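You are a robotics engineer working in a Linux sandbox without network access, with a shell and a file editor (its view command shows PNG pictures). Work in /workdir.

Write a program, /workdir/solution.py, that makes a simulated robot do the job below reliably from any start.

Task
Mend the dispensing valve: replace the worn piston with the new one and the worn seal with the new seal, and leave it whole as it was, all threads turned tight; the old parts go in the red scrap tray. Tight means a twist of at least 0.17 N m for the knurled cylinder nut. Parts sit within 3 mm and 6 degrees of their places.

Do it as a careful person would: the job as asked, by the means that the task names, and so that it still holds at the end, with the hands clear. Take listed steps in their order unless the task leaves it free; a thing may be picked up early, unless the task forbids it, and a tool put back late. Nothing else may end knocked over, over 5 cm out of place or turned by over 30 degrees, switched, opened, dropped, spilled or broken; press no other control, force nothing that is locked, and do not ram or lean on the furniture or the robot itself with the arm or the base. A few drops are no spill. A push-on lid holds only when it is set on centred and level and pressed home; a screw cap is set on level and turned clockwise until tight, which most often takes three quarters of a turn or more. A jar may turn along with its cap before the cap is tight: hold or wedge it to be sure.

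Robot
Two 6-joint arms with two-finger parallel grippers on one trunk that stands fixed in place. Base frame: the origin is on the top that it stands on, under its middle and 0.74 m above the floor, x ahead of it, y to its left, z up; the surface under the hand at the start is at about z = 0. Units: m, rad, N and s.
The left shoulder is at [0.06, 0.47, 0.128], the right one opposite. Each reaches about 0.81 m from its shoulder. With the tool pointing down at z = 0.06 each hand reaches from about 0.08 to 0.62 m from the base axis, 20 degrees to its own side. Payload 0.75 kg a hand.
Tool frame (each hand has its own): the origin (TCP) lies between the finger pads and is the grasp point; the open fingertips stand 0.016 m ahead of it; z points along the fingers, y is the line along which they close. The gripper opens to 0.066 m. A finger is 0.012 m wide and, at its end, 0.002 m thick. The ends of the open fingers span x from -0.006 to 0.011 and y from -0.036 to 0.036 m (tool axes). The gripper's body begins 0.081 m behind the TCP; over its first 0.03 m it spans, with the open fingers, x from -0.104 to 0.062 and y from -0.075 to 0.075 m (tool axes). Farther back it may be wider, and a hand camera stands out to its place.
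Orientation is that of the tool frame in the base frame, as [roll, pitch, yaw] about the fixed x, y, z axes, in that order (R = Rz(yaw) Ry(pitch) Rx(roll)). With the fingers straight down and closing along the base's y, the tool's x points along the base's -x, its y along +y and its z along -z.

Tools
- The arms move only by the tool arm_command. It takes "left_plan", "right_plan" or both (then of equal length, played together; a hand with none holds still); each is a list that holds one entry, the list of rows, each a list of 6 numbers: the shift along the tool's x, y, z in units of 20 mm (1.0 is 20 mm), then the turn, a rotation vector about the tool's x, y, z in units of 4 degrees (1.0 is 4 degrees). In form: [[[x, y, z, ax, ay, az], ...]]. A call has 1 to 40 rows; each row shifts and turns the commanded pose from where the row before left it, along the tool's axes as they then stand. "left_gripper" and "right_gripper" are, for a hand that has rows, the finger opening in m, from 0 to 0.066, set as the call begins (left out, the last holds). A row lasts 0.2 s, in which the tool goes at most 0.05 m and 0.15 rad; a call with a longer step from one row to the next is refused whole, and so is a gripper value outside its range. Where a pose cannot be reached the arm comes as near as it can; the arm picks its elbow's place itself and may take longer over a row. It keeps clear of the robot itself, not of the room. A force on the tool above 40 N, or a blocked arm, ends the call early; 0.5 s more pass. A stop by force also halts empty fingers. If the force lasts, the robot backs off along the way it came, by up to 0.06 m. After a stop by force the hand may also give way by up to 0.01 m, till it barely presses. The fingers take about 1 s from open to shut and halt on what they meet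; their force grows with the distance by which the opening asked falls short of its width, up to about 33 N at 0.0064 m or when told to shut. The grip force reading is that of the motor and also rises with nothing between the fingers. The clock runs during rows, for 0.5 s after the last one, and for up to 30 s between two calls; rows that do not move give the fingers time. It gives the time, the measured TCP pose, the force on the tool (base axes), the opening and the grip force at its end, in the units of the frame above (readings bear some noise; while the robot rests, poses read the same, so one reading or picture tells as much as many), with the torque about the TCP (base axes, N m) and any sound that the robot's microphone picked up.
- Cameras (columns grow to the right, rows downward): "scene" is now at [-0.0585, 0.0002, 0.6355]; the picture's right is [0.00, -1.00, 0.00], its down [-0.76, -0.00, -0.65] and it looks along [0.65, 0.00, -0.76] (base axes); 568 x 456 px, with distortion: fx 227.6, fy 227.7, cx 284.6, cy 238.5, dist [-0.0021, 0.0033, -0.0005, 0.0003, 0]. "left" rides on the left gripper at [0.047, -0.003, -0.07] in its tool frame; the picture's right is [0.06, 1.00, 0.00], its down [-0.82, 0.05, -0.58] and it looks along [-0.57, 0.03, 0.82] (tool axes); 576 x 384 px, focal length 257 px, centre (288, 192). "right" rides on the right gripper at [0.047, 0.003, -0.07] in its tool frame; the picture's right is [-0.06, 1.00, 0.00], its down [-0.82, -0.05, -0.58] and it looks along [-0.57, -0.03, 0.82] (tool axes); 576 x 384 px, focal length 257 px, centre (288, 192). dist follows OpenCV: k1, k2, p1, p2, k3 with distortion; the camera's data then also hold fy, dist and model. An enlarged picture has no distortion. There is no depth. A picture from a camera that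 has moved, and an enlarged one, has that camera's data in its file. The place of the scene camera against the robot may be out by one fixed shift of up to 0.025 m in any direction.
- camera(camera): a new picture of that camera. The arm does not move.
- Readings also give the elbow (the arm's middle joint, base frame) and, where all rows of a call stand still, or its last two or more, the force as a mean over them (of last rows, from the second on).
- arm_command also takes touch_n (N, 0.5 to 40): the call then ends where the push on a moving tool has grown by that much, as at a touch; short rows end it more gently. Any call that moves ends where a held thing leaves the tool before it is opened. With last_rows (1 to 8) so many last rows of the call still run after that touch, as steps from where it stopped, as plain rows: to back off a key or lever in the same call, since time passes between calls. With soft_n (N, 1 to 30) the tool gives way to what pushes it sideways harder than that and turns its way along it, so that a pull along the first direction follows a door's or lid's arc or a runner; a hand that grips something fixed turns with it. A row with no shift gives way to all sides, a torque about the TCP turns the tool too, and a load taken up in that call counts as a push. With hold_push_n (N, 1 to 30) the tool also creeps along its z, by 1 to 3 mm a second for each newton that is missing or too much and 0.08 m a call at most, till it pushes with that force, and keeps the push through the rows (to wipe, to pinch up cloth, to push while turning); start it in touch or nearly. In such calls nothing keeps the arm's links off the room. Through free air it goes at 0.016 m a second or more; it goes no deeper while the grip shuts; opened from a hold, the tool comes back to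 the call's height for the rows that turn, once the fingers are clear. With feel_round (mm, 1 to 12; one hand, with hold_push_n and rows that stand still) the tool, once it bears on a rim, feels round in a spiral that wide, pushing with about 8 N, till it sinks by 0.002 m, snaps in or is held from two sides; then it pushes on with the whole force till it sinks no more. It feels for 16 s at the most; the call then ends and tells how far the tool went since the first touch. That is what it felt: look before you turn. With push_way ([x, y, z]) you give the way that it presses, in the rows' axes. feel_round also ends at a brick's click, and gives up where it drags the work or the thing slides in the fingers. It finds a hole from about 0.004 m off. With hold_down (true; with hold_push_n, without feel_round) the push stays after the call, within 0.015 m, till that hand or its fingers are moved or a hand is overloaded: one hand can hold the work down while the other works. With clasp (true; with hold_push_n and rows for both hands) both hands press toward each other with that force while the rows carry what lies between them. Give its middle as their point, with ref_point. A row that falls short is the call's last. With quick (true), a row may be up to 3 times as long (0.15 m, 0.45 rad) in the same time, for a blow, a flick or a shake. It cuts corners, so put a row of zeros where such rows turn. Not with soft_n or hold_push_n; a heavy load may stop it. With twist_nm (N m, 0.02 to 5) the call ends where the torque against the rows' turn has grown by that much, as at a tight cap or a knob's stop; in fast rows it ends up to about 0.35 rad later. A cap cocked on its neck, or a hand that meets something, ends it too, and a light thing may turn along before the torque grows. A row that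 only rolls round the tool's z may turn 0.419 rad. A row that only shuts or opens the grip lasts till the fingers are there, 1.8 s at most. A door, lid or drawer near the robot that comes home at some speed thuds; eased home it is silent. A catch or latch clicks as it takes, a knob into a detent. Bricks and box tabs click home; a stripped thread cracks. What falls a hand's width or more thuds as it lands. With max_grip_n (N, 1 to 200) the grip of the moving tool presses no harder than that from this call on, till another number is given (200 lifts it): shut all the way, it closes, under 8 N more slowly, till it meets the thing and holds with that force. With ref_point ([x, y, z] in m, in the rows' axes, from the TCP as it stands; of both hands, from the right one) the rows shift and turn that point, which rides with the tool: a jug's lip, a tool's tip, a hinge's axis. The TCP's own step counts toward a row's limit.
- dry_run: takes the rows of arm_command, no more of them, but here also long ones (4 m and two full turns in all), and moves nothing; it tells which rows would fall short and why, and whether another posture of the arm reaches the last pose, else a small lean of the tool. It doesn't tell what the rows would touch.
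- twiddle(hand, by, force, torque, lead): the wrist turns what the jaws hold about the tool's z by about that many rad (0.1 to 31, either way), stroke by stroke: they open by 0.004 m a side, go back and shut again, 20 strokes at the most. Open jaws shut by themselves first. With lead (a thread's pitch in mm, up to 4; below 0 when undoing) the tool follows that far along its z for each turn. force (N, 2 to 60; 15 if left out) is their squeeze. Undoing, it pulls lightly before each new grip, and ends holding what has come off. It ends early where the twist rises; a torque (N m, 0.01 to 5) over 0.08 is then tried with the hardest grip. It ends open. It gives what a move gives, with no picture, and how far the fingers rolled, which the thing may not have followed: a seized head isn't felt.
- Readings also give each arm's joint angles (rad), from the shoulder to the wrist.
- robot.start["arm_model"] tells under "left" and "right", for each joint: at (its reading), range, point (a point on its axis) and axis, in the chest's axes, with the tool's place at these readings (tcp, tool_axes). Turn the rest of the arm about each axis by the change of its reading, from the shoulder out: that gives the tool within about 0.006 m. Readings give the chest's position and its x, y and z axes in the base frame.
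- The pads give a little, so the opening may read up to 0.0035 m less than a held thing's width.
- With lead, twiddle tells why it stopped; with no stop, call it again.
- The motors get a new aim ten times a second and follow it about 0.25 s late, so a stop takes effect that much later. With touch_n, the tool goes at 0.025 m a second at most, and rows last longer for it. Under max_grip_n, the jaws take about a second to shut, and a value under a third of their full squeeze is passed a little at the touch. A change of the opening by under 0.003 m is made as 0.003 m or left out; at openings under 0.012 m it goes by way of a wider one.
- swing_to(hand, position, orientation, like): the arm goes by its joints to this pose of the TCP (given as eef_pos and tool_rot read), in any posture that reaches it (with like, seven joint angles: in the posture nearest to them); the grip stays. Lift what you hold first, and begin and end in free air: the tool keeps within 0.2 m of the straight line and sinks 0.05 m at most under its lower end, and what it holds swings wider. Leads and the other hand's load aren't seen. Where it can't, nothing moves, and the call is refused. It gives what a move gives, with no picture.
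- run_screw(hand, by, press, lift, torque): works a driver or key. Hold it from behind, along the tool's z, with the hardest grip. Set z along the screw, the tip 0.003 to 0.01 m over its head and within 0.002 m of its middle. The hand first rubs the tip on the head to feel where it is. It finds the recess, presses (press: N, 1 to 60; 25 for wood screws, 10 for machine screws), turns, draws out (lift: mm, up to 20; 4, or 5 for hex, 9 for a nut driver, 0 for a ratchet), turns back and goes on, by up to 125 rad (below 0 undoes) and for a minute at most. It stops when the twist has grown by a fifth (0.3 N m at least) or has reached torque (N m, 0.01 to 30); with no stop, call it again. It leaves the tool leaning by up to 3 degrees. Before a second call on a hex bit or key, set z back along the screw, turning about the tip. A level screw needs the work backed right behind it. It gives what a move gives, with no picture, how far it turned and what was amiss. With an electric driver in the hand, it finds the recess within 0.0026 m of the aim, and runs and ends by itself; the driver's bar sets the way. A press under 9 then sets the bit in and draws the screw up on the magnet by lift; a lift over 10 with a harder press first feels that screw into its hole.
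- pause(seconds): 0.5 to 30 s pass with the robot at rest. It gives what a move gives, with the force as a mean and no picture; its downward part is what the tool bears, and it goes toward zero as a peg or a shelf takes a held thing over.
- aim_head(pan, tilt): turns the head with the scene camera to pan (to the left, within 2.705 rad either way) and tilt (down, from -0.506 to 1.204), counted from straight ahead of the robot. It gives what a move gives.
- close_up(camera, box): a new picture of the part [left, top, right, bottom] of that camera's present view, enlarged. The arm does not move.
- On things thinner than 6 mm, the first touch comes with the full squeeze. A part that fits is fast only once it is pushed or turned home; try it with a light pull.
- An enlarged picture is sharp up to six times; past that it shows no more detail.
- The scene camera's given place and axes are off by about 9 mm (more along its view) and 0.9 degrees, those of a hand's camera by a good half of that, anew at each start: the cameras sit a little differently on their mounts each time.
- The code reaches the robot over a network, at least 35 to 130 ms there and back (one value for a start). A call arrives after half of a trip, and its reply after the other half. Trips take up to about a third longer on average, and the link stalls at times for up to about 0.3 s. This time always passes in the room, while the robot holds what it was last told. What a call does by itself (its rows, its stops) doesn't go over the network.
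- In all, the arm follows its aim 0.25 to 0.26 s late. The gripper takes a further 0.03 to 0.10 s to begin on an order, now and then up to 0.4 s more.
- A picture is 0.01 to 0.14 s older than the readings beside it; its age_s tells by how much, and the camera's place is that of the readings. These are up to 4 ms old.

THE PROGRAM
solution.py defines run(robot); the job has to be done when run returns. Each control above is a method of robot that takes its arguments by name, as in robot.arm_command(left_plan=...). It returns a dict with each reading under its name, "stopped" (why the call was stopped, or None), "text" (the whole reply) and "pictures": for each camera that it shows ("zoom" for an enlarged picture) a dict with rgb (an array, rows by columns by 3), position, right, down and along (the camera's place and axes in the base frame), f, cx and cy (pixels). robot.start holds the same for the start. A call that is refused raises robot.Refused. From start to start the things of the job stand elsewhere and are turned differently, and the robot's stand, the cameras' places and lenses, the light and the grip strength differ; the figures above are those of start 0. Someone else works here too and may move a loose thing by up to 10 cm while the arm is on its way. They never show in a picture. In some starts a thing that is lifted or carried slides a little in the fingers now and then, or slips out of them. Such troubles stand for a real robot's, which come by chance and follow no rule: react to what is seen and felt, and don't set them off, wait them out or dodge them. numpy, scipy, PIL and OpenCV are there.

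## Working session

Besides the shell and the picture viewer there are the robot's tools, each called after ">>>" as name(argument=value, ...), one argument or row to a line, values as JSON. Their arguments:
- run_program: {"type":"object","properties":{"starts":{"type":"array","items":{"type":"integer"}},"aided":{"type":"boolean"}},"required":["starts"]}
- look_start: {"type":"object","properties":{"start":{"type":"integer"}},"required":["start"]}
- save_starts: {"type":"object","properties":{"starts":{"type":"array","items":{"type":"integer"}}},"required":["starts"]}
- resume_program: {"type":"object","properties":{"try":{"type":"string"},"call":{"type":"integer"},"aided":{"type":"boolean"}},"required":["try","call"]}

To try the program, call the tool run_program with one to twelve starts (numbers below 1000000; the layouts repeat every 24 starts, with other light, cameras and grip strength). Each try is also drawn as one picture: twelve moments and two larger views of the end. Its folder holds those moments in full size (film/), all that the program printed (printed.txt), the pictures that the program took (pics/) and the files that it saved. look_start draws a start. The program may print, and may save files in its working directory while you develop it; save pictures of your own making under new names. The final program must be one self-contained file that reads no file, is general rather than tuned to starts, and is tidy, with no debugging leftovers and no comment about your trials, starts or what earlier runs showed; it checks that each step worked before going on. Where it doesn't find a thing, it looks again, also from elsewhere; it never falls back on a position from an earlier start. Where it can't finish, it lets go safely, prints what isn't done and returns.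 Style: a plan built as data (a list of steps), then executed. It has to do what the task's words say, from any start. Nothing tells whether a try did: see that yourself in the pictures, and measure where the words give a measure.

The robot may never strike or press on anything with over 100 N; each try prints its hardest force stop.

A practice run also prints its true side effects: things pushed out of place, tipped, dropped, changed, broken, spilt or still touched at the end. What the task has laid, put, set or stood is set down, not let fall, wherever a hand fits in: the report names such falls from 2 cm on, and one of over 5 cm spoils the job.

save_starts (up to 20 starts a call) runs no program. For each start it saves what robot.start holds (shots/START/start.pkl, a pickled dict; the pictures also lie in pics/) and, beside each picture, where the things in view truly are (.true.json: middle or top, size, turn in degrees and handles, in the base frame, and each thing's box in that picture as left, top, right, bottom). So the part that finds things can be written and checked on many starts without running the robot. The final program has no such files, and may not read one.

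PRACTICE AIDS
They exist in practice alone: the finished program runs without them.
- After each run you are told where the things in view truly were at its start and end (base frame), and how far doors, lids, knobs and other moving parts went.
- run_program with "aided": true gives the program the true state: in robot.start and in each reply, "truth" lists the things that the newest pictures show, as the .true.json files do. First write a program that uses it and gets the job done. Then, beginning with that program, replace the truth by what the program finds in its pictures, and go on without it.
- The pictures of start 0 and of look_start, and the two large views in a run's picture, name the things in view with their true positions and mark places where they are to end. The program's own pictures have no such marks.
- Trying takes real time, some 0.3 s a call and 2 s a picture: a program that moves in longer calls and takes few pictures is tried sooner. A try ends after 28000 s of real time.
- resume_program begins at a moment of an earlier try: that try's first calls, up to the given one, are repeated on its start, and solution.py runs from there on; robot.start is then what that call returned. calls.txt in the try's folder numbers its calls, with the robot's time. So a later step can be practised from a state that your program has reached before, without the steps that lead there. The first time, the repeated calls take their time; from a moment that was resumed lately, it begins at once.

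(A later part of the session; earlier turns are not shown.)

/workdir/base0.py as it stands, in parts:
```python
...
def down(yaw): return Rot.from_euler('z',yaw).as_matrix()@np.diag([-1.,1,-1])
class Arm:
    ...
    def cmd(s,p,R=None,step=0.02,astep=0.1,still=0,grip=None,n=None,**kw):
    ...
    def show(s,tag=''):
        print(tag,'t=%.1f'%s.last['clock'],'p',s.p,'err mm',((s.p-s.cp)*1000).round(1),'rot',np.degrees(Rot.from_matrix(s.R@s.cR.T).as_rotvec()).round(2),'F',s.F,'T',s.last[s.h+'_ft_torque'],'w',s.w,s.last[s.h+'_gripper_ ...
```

View /workdir/pics/a.png

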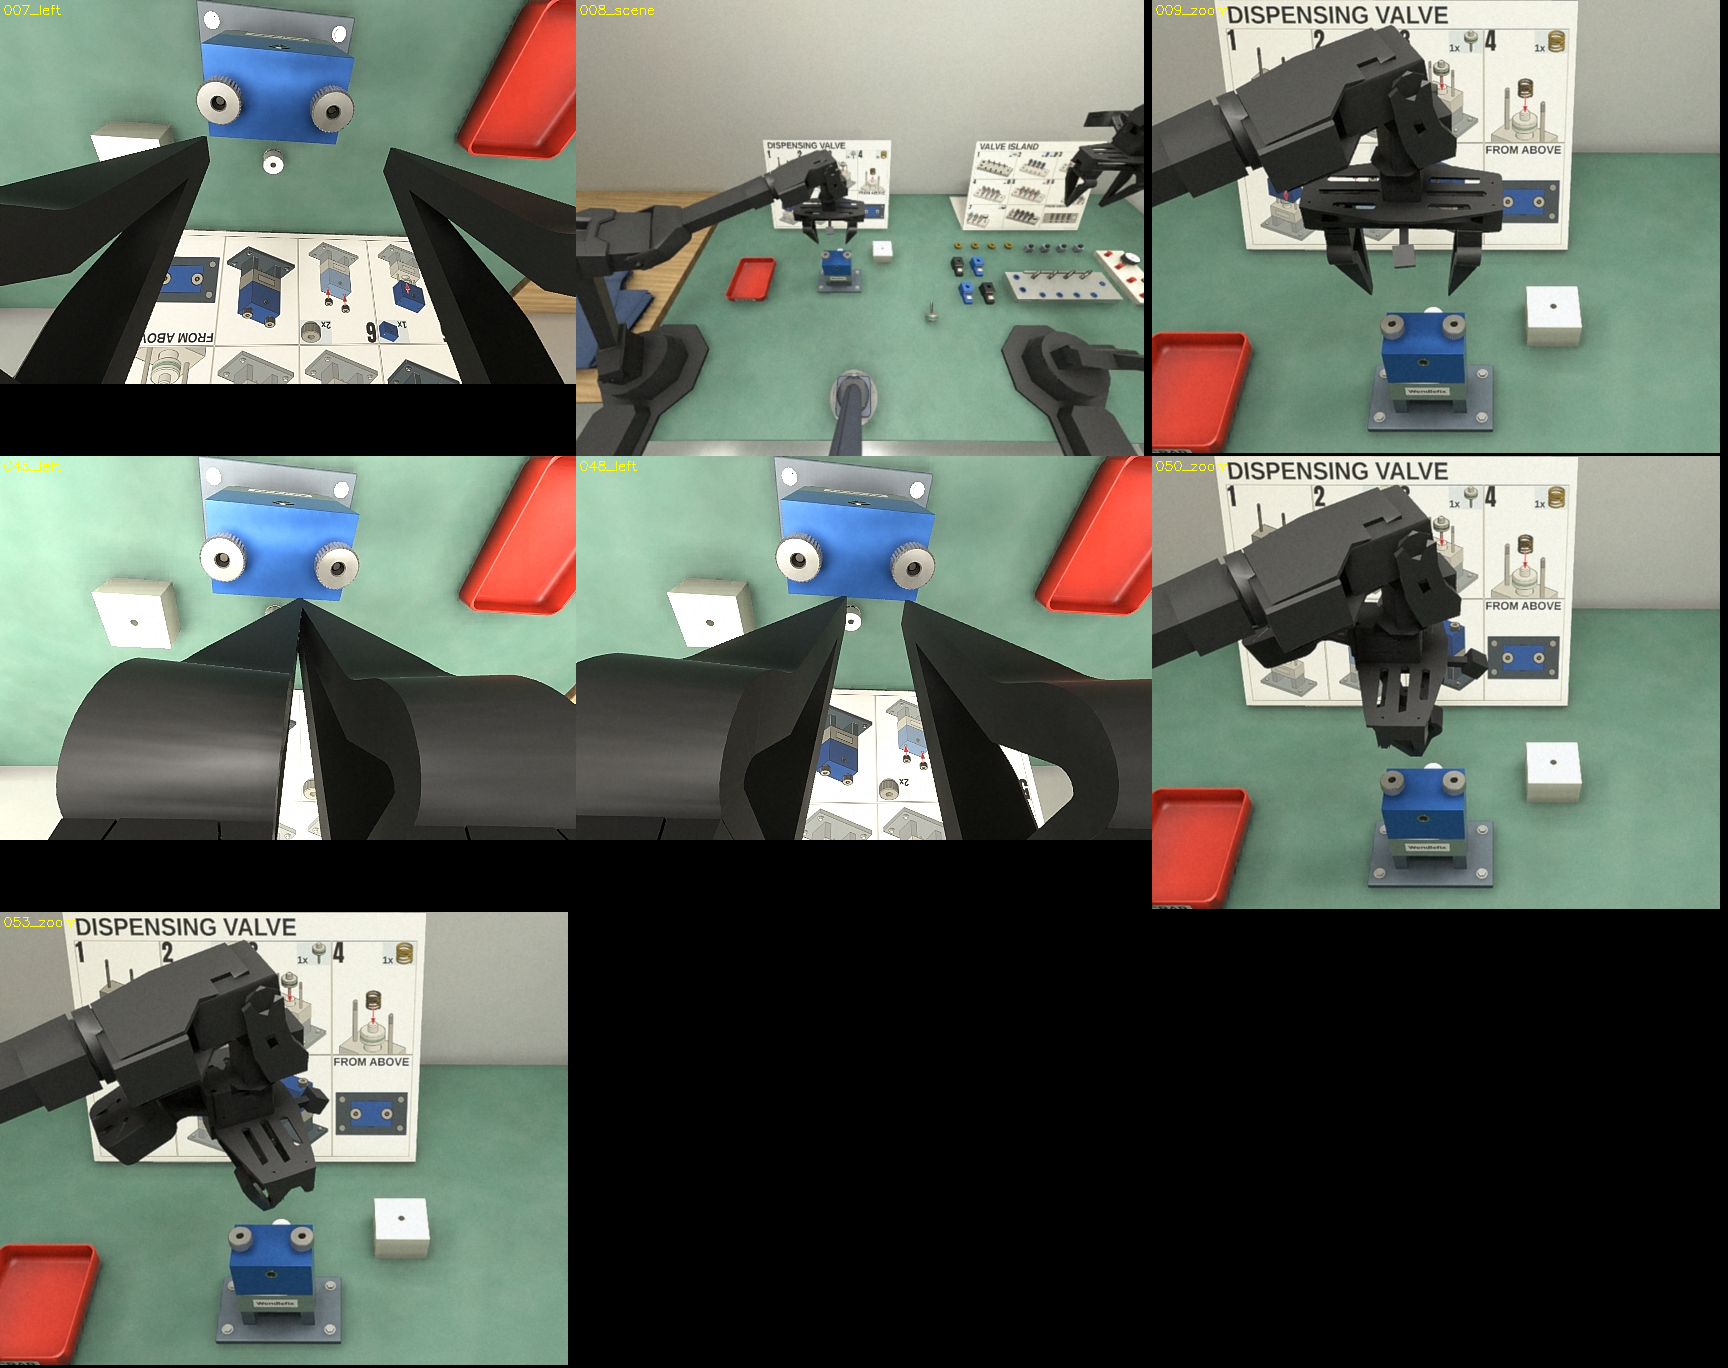

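```bash
cd /workdir; grep dict_keys runs/006_start0/printed.txt | cut -c300-; 
cat base0.py > solution.py; cat >> solution.py <<'EOF'
LOG=[]
def snap(robot,A,tag,box=None):
    t=time.time()
    r=robot.camera(camera=A.h) if box is None else robot.close_up(camera=A.h,box=box)
    p=r['pictures'][A.h if box is None else 'zoom']
    LOG.append(dict(tag=tag,h=A.h,pic={k:p[k] for k in p.keys()},p=A.p,R=A.R,q=A.q,cp=A.cp,cR=A.cR,w=A.w,F=A.F))
def tilt(ax,ay): return Rot.from_rotvec([ax,ay,0]).as_matrix()
def run(robot):
    T={t['name']:t for t in robot.start['truth']}
    V=np.array(T['blue air cylinder']['centre'])*[1,1,0]
    L=Arm(robot,'left'); Rr=Arm(robot,'right')
    Rr.cmd([0.3,-0.45,0.3],down(0))
    L.cmd([0.2,0.25,0.25],down(-1.2)); L.cmd([0.12,0.2,0.12],down(-1.2))
    for w in (0.066,0.048,0.033,0.021,0.012,0.0):
        L.cmd(L.cp,grip=w,still=5)
        snap(robot,L,'fing')
        if w in (0.066,0.021,0.0):
            snap(robot,L,'fingz',[192,100,384,228])
    L.cmd([0.15,0.2,0.24],down(-1.2),grip=0.066)
    rng=np.random.default_rng(0)
    for yaw in (-2.6,-1.57,-0.8,0,0.8,1.57):
        for k in range(3):
            R=tilt(*rng.uniform(-0.25,0.25,2))@down(yaw) if k else down(yaw)
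            p=V+[0,0,0.12]-R[:,2]*rng.uniform(0.08,0.12)-R[:,0]*0.02+rng.uniform(-0.015,0.015,3)
            L.cmd(p,R,still=2,step=0.03,astep=0.14); L.show()
            snap(robot,L,'valve')
            if k==0: snap(robot,L,'valvez',[150,0,426,184])
    pickle.dump(dict(log=LOG,V=V,model=robot.start['arm_model']),open('log.pkl','wb'))
EOF
```

```text
th', 'right_gripper_force', 'right_joint angles', 'right_elbow', "left joints allow a turn about the tool's z of", 'chest position', 'chest axes', 'head pan, tilt', 'pictures']) dict_keys([]) 0.7430248260498047
```

>>> run_program(
  starts=[0,2,8],
  aided=true,
)

```text
start 0: the program ran to its end; ended at 53 s after 61 calls; force stops 0; side effects: none; picture: runs/007_start0/film.png
truly, at the start (base frame, m): new seal middle [0.4, 0.055, 0.011], turned -91.0 degrees; new piston middle [0.194, -0.207, 0.024], turned -102.0 degrees; blue air cylinder middle [0.3, 0.05, 0.098], turned -90.0 degrees; knurled cylinder nut middle [0.3, 0.079, 0.131], turned -90.0 degrees; knurled cylinder nut middle [0.3, 0.021, 0.131], turned -90.0 degrees; scrap top [0.3, 0.315, 0.004], turned -90.0 degrees; red scrap tray middle [0.3, 0.315, 0.014], turned -90.0 degrees; black valve coil middle [0.251, -0.385, 0.016], turned -90.0 degrees; blue valve coil middle [0.343, -0.385, 0.016], turned -90.0 degrees; manifold bar middle [0.272, -0.6, 0.035], turned -90.0 degrees; knurled coil nut middle [0.435, -0.466, 0.007], turned -90.0 degrees; blue valve coil middle [0.251, -0.323, 0.016], turned -90.0 degrees; black valve coil middle [0.343, -0.323, 0.016], turned -90.0 degrees; knurled coil nut middle [0.435, -0.408, 0.007], turned -90.0 degrees; knurled coil nut middle [0.435, -0.35, 0.007], turned -90.0 degrees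; valve leaflet middle [0.616, 0.097, 0.133], turned -90.0 degrees
truly, at the end (base frame, m): new seal middle [0.4, 0.055, 0.011], turned -91.0 degrees; new piston middle [0.194, -0.207, 0.024], turned -102.0 degrees; blue air cylinder middle [0.3, 0.05, 0.098], turned -90.0 degrees; knurled cylinder nut middle [0.3, 0.079, 0.131], turned -90.0 degrees; knurled cylinder nut middle [0.3, 0.021, 0.131], turned -90.0 degrees; scrap top [0.3, 0.315, 0.004], turned -90.0 degrees; piston holder middle [0.4, -0.085, 0.019], turned -90.0 degrees; black valve coil middle [0.251, -0.385, 0.016], turned -90.0 degrees; blue valve coil middle [0.343, -0.385, 0.016], turned -90.0 degrees; red scrap tray middle [0.3, 0.315, 0.014], turned -90.0 degrees; blue valve coil middle [0.251, -0.323, 0.016], turned -90.0 degrees; black valve coil middle [0.343, -0.323, 0.016], turned -90.0 degrees; valve leaflet middle [0.616, 0.097, 0.133], turned -90.0 degrees; knurled coil nut middle [0.435, -0.466, 0.007], turned -90.0 degrees; manifold bar middle [0.272, -0.6, 0.035], turned -90.0 degrees; knurled coil nut middle [0.435, -0.408, 0.007], turned -90.0 degrees
5, 0.02] w 0.0661 0.1 None
 t=24.1 p [0.2944 0.0202 0.2201] err mm [-16.8  -4.5 -15.6] rot [-3.99 -6.15  0.15] F [-0.7  0.7 -2.7] T [-1.01, -0.58, 0.1] w 0.0661 0.1 None
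 t=26.0 p [0.2269 0.0255 0.1822] err mm [-14.7  -3.8 -31.6] rot [-2.2  -5.63 -0.23] F [  2.8 -16.2   2.5] T [0.27, 0.15, 0.1] w 0.0661 0.0 None
 t=28.6 p [0.2834 0.0238 0.2201] err mm [-17.9  -0.2 -12.1] rot [-3.54 -5.96 -0.77] F [-6.4 12.9 -5.7] T [0.14, -0.03, 0.01] w 0.0661 0.0 None
 t=30.2 p [0.2704 0.0564 0.1953] err mm [-13.8  -2.4 -27.9] rot [-2.73 -5.19 -0.16] F [  4.3 -12.3   3.4] T [0.24, 0.17, 0.03] w 0.0661 0.0 None
 t=32.4 p [0.3054 0.0159 0.2054] err mm [-23.9   5.8  -7.5] rot [ -8.96 -10.49   0.01] F [-6.7 12.4 -3.7] T [-0.21, -0.15, -0.01] w 0.0661 0.0 None
 t=34.8 p [0.302  0.0397 0.1725] err mm [-18.6   3.3 -27.2] rot [-7.51 -9.05 -0.19] F [  7.4 -12.4   3.9] T [0.2, 0.18, 0.0] w 0.0661 0.1 None
 t=36.3 p [0.3064 0.0478 0.215 ] err mm [-25.7   9.2 -12.2] rot [ -8.81 -10.53  -0.02] F [-8.1 12.6 -6. ] T [-0.17, -0.25, 0.05] w 0.0661 0.1 None
 t=37.9 p [0.2956 0.0282 0.1929] err mm [-22.3   5.2 -26.5] rot [-7.33 -9.68 -0.36] F [  6.7 -12.7   2.6] T [0.11, 0.17, 0.04] w 0.0661 0.0 None
 t=40.1 p [0.3119 0.0604 0.1685] err mm [-18.1   1.8 -27. ] rot [-7.46 -9.5  -0.53] F [  6.2 -12.1   3.3] T [0.28, 0.05, 0.0] w 0.0661 0.1 None
 t=41.7 p [0.2654 0.0407 0.2048] err mm [-23.3   9.9 -18. ] rot [ -8.92 -10.12  -0.07] F [-2.3 10.9 -5. ] T [-0.26, 0.06, -0.1] w 0.0661 0.0 None
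 t=43.3 p [0.2664 0.056  0.1882] err mm [-22.8   5.2 -31.6] rot [-7.23 -9.97 -0.12] F [  3.1 -12.1   2.8] T [0.24, 0.02, 0.14] w 0.0661 0.0 None
 t=45.5 p [0.2926 0.0644 0.2078] err mm [-26.5   9.1 -17.4] rot [ -8.98 -10.34  -0.4 ] F [-4.5 10.1 -4.6] T [-0.23, -0.2, -0.05] w 0.0661 0.1 None
 t=46.9 p [0.281  0.0766 0.2065] err mm [-25.    6.9 -31.8] rot [-7.77 -9.49 -0.19] F [  4.2 -10.9   3.5] T [0.23, 0.19, 0.07] w 0.0661 0.0 None
 t=48.3 p [0.299  0.0857 0.2044] err mm [-25.9   7.9 -19.7] rot [ -9.12 -10.2   -0.06] F [-5.8  9.9 -4.8] T [-0.22, -0.22, 0.02] w 0.0661 0.0 None
 t=50.5 p [0.2751 0.0812 0.2066] err mm [-24.8  10.3 -32.3] rot [ -7.88 -10.02  -0.48] F [-0.7  3.8 -6.2] T [-0.23, -0.14, -0.05] w 0.0661 0.1 None
 t=51.7 p [0.2977 0.074  0.2163] err mm [-27.9  11.  -17.3] rot [ -8.91 -10.27  -0.  ] F [-7.3  9.6 -5.7] T [-0.2, -0.25, 0.04] w 0.0661 0.2 None
 t=53.3 p [0.3069 0.0741 0.1975] err mm [-23.1   7.1 -17. ] rot [ -9.16 -10.27  -0.2 ] F [-6.8 11.2 -5.2] T [-0.25, -0.1, -0.03] w 0.0661 0.1 None

start 2: the program ran to its end; ended at 56 s after 61 calls; force stops 0; side effects: none; picture: runs/007_start2/film.png
truly, at the start (base frame, m): new seal middle [0.162, -0.014, 0.011], turned 50.0 degrees; new piston middle [0.038, 0.143, 0.025], turned -120.0 degrees; blue air cylinder middle [0.25, 0.15, 0.098], turned -90.0 degrees; knurled cylinder nut middle [0.25, 0.179, 0.131], turned -90.0 degrees; knurled cylinder nut middle [0.25, 0.121, 0.131], turned -90.0 degrees; scrap top [0.25, 0.415, 0.004], turned -90.0 degrees; manifold bar middle [0.222, -0.5, 0.035], turned -90.0 degrees; red scrap tray middle [0.25, 0.415, 0.014], turned -90.0 degrees; knurled coil nut middle [0.385, -0.366, 0.007], turned -90.0 degrees; valve island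 leaflet middle [0.559, -0.5, 0.133], turned -90.0 degrees; valve leaflet middle [0.563, 0.234, 0.133], turned -89.0 degrees; blue valve coil middle [0.293, -0.285, 0.016], turned -90.0 degrees; knurled coil nut middle [0.385, -0.308, 0.007], turned -90.0 degrees; black valve coil middle [0.201, -0.285, 0.016], turned -90.0 degrees; knurled coil nut middle [0.385, -0.25, 0.007], turned -90.0 degrees; black valve coil middle [0.293, -0.223, 0.016], turned -90.0 degrees
truly, at the end (base frame, m): new seal middle [0.162, -0.014, 0.011], turned 50.0 degrees; new piston middle [0.038, 0.143, 0.025], turned -120.0 degrees; blue air cylinder middle [0.25, 0.15, 0.098], turned -90.0 degrees; knurled cylinder nut middle [0.25, 0.179, 0.131], turned -90.0 degrees; knurled cylinder nut middle [0.25, 0.121, 0.131], turned -90.0 degrees; scrap top [0.25, 0.415, 0.004], turned -90.0 degrees; piston holder middle [0.35, 0.015, 0.019], turned -90.0 degrees; manifold bar middle [0.222, -0.5, 0.035], turned -90.0 degrees; valve leaflet middle [0.563, 0.234, 0.133], turned -89.0 degrees; knurled coil nut middle [0.385, -0.366, 0.007], turned -90.0 degrees; red scrap tray middle [0.25, 0.415, 0.014], turned -90.0 degrees; blue valve coil middle [0.293, -0.285, 0.016], turned -90.0 degrees; valve island leaflet middle [0.559, -0.5, 0.133], turned -90.0 degrees; knurled coil nut middle [0.385, -0.308, 0.007], turned -90.0 degrees; black valve coil middle [0.201, -0.285, 0.016], turned -90.0 degrees; knurled coil nut middle [0.385, -0.25, 0.007], turned -90.0 degrees
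.2245 0.1267 0.2112] err mm [-1.5  0.8  0.2] rot [ 0.37 -0.44  0.08] F [-4.6  8.1 -3.5] T [0.06, 0.13, 0.02] w 0.0655 0.1 None
 t=25.3 p [0.2606 0.1246 0.2363] err mm [-0.6 -0.1  0.6] rot [ 0.4  -0.51  0.04] F [-7.8 10.8 -7.6] T [-0.19, -0.23, 0.06] w 0.0655 0.1 None
 t=27.2 p [0.1938 0.1257 0.2063] err mm [ 2.2 -3.6 -7.5] rot [ 1.38  0.05 -0.23] F [  3.3 -11.5   3.3] T [0.24, 0.12, 0.06] w 0.0655 0.1 None
 t=29.9 p [0.25   0.1255 0.2314] err mm [-1.3  1.5 -0.8] rot [ 0.69 -0.09 -0.55] F [-5.4  8.  -3.9] T [0.32, 0.09, 0.01] w 0.0655 0.0 None
 t=31.6 p [0.2368 0.1565 0.2181] err mm [ 2.6 -2.3 -5.1] rot [1.18 0.23 0.17] F [ 5.7 -8.6  3.8] T [0.25, 0.23, -0.02] w 0.0655 0.1 None
 t=33.7 p [0.2787 0.1094 0.2135] err mm [-0.6 -0.7  0.6] rot [ 0.08 -0.43  0.  ] F [-9.3 14.4 -7.2] T [-0.23, -0.22, 0.1] w 0.0655 0.0 None
 t=36.2 p [0.2733 0.1349 0.1919] err mm [ 2.7 -1.5 -7.8] rot [1.25 0.69 0.02] F [  7.  -10.8   3.9] T [0.23, 0.21, -0.01] w 0.0655 0.1 None
 t=37.7 p [0.2813 0.1394 0.2283] err mm [-0.8  0.8  1.1] rot [ 0.18 -0.45 -0.06] F [-8.5  9.1 -6.4] T [-0.18, -0.27, 0.05] w 0.0655 0.0 None
 t=39.4 p [0.2698 0.1202 0.211 ] err mm [ 1.9 -2.8 -8.4] rot [1.27 0.71 0.09] F [  6.8 -12.4   3.7] T [0.23, 0.19, 0.02] w 0.0655 0.0 None
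 t=41.8 p [0.2819 0.1558 0.1876] err mm [ 1.9 -2.8 -7.9] rot [ 1.41  0.28 -0.5 ] F [  6.1 -10.6   3.5] T [0.33, 0.12, -0.05] w 0.0655 0.1 None
 t=43.6 p [0.2389 0.1323 0.2232] err mm [0.2 1.5 0.4] rot [-0.1  -0.32  0.12] F [-3.5 11.1 -5.6] T [-0.31, -0.05, -0.12] w 0.0655 0.1 None
 t=45.3 p [0.2402 0.1477 0.215 ] err mm [ 1.  -3.1 -4.8] rot [1.03 0.09 0.36] F [  3.8 -10.4   3.3] T [0.31, 0.06, 0.06] w 0.0655 0.1 None
 t=47.5 p [0.2682 0.1548 0.2263] err mm [-0.9 -0.5  1.1] rot [ 0.14 -0.27 -0.65] F [-6.4  7.9 -6.5] T [-0.22, -0.23, 0.0] w 0.0655 0.1 None
 t=49.1 p [0.2586 0.1667 0.233 ] err mm [ 2.6 -3.  -5.3] rot [1.2  0.38 0.  ] F [ 5.4 -9.9  4.8] T [0.22, 0.23, 0.03] w 0.0655 0.0 None
 t=50.6 p [0.2737 0.1792 0.2246] err mm [-1.2  1.4  0.5] rot [-0.11 -0.27  0.12] F [-5.9  7.8 -6.5] T [-0.27, -0.18, 0.02] w 0.0655 0.0 None
 t=52.8 p [0.2507 0.1715 0.2352] err mm [ 0.8  0.6 -3.7] rot [ 0.69 -0.09 -0.08] F [-1.9  2.8 -3.5] T [0.0, 0.0, -0.04] w 0.0655 0.0 None
 t=54.2 p [0.2748 0.1639 0.2342] err mm [-0.8  0.9  0.6] rot [ 0.15 -0.55  0.14] F [-7.4  9.2 -7.7] T [-0.2, -0.21, 0.03] w 0.0655 0.0 None
 t=55.8 p [0.2806 0.1681 0.2152] err mm [0.6 1.1 0.7] rot [-0.26 -0.17  0.07] F [-7.3 10.7 -5.6] T [-0.31, -0.16, 0.01] w 0.0655 0.0 None

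start 8: the program ran to its end; ended at 56 s after 61 calls; force stops 0; side effects: none; picture: runs/007_start8/film.png
truly, at the start (base frame, m): new seal middle [0.268, -0.01, 0.011], turned -147.0 degrees; new piston middle [0.205, -0.001, 0.029], turned -176.0 degrees; blue air cylinder middle [0.25, 0.1, 0.098], turned -90.0 degrees; knurled cylinder nut middle [0.25, 0.129, 0.131], turned -90.0 degrees; knurled cylinder nut middle [0.25, 0.071, 0.131], turned -90.0 degrees; scrap top [0.25, 0.365, 0.004], turned -90.0 degrees; red scrap tray middle [0.25, 0.365, 0.014], turned -90.0 degrees; manifold bar middle [0.222, -0.55, 0.035], turned -90.0 degrees; knurled coil nut middle [0.385, -0.416, 0.007], turned -90.0 degrees; blue valve coil middle [0.293, -0.335, 0.016], turned -90.0 degrees; knurled coil nut middle [0.385, -0.358, 0.007], turned -90.0 degrees; black valve coil middle [0.201, -0.335, 0.016], turned -90.0 degrees; valve island leaflet middle [0.559, -0.55, 0.133], turned -90.0 degrees; valve leaflet middle [0.53, 0.159, 0.133], turned -80.0 degrees; black valve coil middle [0.293, -0.273, 0.016], turned -90.0 degrees; knurled coil nut middle [0.385, -0.3, 0.007], turned -90.0 degrees
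truly, at the end (base frame, m): new seal middle [0.268, -0.01, 0.011], turned -147.0 degrees; new piston middle [0.205, -0.001, 0.029], turned -176.0 degrees; blue air cylinder middle [0.25, 0.1, 0.098], turned -90.0 degrees; knurled cylinder nut middle [0.25, 0.129, 0.131], turned -90.0 degrees; knurled cylinder nut middle [0.25, 0.071, 0.131], turned -90.0 degrees; scrap top [0.25, 0.365, 0.004], turned -90.0 degrees; piston holder middle [0.35, -0.035, 0.019], turned -90.0 degrees; valve leaflet middle [0.53, 0.159, 0.133], turned -80.0 degrees; knurled coil nut middle [0.385, -0.416, 0.007], turned -90.0 degrees; blue valve coil middle [0.293, -0.335, 0.016], turned -90.0 degrees; manifold bar middle [0.222, -0.55, 0.035], turned -90.0 degrees; knurled coil nut middle [0.385, -0.358, 0.007], turned -90.0 degrees; black valve coil middle [0.201, -0.335, 0.016], turned -90.0 degrees; red scrap tray middle [0.25, 0.365, 0.014], turned -90.0 degrees; black valve coil middle [0.293, -0.273, 0.016], turned -90.0 degrees; knurled coil nut middle [0.385, -0.3, 0.007], turned -90.0 degrees
0.59  0.2 ] F [-5.7 13.1 -6.4] T [-0.28, -0.04, 0.02] w 0.0659 0.0 None
 t=25.9 p [0.2615 0.0745 0.2343] err mm [ 0.3 -0.2 -1.4] rot [ 0.55 -0.75  0.44] F [-10.4  17.9 -10. ] T [-0.23, -0.21, 0.06] w 0.0659 0.1 None
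 t=27.8 p [0.1944 0.0761 0.2005] err mm [  2.8  -3.2 -13.3] rot [ 2.37  0.1  -0.  ] F [  3.5 -16.7   4.2] T [0.25, 0.15, 0.05] w 0.0659 0.1 None
 t=30.4 p [0.2509 0.0758 0.2277] err mm [-0.4  1.8 -4.5] rot [ 1.49 -0.61 -0.16] F [-6.1 10.8 -5.7] T [0.16, -0.01, -0.05] w 0.0659 0.2 None
 t=32.1 p [0.2363 0.1066 0.2124] err mm [  2.1  -2.2 -10.8] rot [ 1.98 -0.07 -0.17] F [  5.7 -13.    4.3] T [0.27, 0.14, 0.0] w 0.0659 0.1 None
 t=34.2 p [0.279  0.0601 0.2105] err mm [-0.3  0.  -2.4] rot [ 0.48 -0.66 -0.17] F [-13.2  20.5  -9.4] T [-0.21, -0.15, 0.04] w 0.0659 0.0 None
 t=36.7 p [0.2742 0.0847 0.186 ] err mm [  3.6  -1.7 -13.7] rot [1.93 0.31 0.01] F [  9.6 -15.    3.6] T [0.21, 0.19, -0.03] w 0.0659 0.1 None
 t=38.2 p [0.2829 0.09   0.2259] err mm [ 0.8  1.4 -1.3] rot [ 0.46 -0.57  0.19] F [-10.5  13.4  -8.6] T [-0.19, -0.22, 0.07] w 0.0659 0.2 None
 t=39.9 p [0.2711 0.0701 0.2047] err mm [  3.2  -2.9 -14.7] rot [ 2.12  0.41 -0.08] F [  8.7 -15.7   6.6] T [0.2, 0.19, 0.02] w 0.0659 0.0 None
 t=42.1 p [0.2819 0.106  0.1826] err mm [  1.9  -2.6 -12.9] rot [ 2.1   0.11 -0.32] F [  8.5 -14.1   3.9] T [0.28, 0.1, -0.04] w 0.0659 0.1 None
 t=43.9 p [0.2397 0.0825 0.2207] err mm [ 1.   1.7 -2.1] rot [ 0.4  -0.44  0.24] F [-4.7 14.8 -6.5] T [-0.28, 0.0, -0.08] w 0.0659 0.1 None
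 t=45.5 p [0.2408 0.0985 0.2078] err mm [  1.6  -2.3 -12. ] rot [ 1.92 -0.19  0.05] F [  4.9 -12.7   4.1] T [0.3, 0.0, 0.04] w 0.0659 0.2 None
 t=47.8 p [0.2684 0.1069 0.2238] err mm [-0.7  1.6 -1.4] rot [ 0.59 -0.54 -0.25] F [-7.4 11.9 -6.8] T [-0.21, -0.19, -0.04] w 0.0659 0.2 None
 t=49.4 p [0.2584 0.1164 0.2274] err mm [  2.4  -3.3 -10.9] rot [1.81 0.27 0.04] F [  6.8 -12.6   5.8] T [0.21, 0.2, 0.05] w 0.0659 0.1 None
 t=50.8 p [0.2738 0.1292 0.2236] err mm [-1.1  1.4 -0.5] rot [ 0.55 -0.75  0.07] F [-6.9 11.6 -6.9] T [-0.24, -0.18, -0.01] w 0.0659 0.2 None
 t=53.1 p [0.2514 0.122  0.2343] err mm [ 1.5  1.1 -4.6] rot [ 0.92 -0.44 -0.03] F [-4.6 10.1 -8. ] T [-0.22, -0.16, -0.03] w 0.0659 0.1 None
 t=54.4 p [0.2751 0.1139 0.2325] err mm [-0.5  0.9 -1.1] rot [ 0.61 -0.84 -0.08] F [-8.  10.7 -7.5] T [-0.19, -0.2, 0.05] w 0.0659 0.0 None
 t=56.1 p [0.2801 0.1187 0.2135] err mm [ 0.1  1.7 -1. ] rot [ 0.25 -0.35  0.21] F [-10.3  13.7  -7.4] T [-0.29, -0.09, 0.01] w 0.0659 0.1 None
```

```bash
cd /workdir; ls -la runs/007_start*/ | grep -v png
```

```text
runs/007_start0/:
total 22556
drwxr-xr-x  4 agent agent     4096 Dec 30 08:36 .
drwxr-xr-x 12 agent agent     4096 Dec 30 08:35 ..
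-rw-r--r--  1 agent agent     1180 Jan  1  1970 calls.txt
drwxr-xr-x  2 agent agent     4096 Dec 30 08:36 film
-rw-r--r--  1 agent agent 21923087 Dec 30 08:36 log.pkl
drwxr-xr-x  2 agent agent     4096 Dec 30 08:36 pics
-rw-r--r--  1 agent agent     2614 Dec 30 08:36 printed.txt
-rw-r--r--  1 agent agent     3026 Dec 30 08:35 solution.py

runs/007_start2/:
total 22572
drwxr-xr-x  4 agent agent     4096 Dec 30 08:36 .
drwxr-xr-x 12 agent agent     4096 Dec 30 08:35 ..
-rw-r--r--  1 agent agent     1180 Jan  1  1970 calls.txt
drwxr-xr-x  2 agent agent     4096 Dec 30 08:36 film
-rw-r--r--  1 agent agent 21923087 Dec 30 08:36 log.pkl
drwxr-xr-x  2 agent agent     4096 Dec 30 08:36 pics
-rw-r--r--  1 agent agent     2512 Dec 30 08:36 printed.txt
-rw-r--r--  1 agent agent     3026 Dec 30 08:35 solution.py

runs/007_start8/:
total 22596
drwxr-xr-x  4 agent agent     4096 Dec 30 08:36 .
drwxr-xr-x 12 agent agent     4096 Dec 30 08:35 ..
-rw-r--r--  1 agent agent     1180 Jan  1  1970 calls.txt
drwxr-xr-x  2 agent agent     4096 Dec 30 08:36 film
-rw-r--r--  1 agent agent 21923087 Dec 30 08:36 log.pkl
drwxr-xr-x  2 agent agent     4096 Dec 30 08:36 pics
-rw-r--r--  1 agent agent     2569 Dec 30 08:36 printed.txt
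-rw-r--r--  1 agent agent     3026 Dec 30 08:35 solution.py
```

```bash
cd /workdir
python3 -c "
import pickle,cv2,numpy as np
rows=[]
for s in (0,2,8):
    L=pickle.load(open(f'runs/007_start{s}/log.pkl','rb'))['log']
    z=[l for l in L if l['tag']=='fingz']
    rows.append(np.hstack([l['pic']['rgb'] for l in z]))
    print([l['w'] for l in z], z[0]['pic']['f'], z[0]['pic']['cx'], z[0]['pic']['cy'], L[0]['pic']['f'],L[0]['pic']['rgb'].shape)
    l=L[0]; p=l['pic']; print(l['R'].T@(p['position']-l['p']), l['R'].T@p['right'], l['R'].T@p['along'])
cv2.imwrite('pics/a.png',np.vstack(rows)[:,:,::-1])
"
```

```text
[0.0661, 0.021, 0.0] 771.1 288.0 276.0 257.0 (384, 576, 3)
[ 0.04678666 -0.00291751 -0.07004653] [ 0.06115683  0.99810101 -0.00199719] [-0.57340198  0.03668099  0.81850219]
[0.066, 0.0211, 0.0] 771.1 288.0 276.0 257.0 (384, 576, 3)
[ 0.0473073  -0.00237642 -0.06984577] [ 5.88866589e-02  9.98250740e-01 -7.49212278e-04] [-0.57319608  0.03441199  0.8187365 ]
[0.0659, 0.0211, 0.0] 771.1 288.0 276.0 257.0 (384, 576, 3)
[ 0.04719274 -0.00261131 -0.06987401] [5.82483174e-02 9.98375992e-01 3.62136104e-04] [-0.5750288   0.03320827  0.81737206]
```

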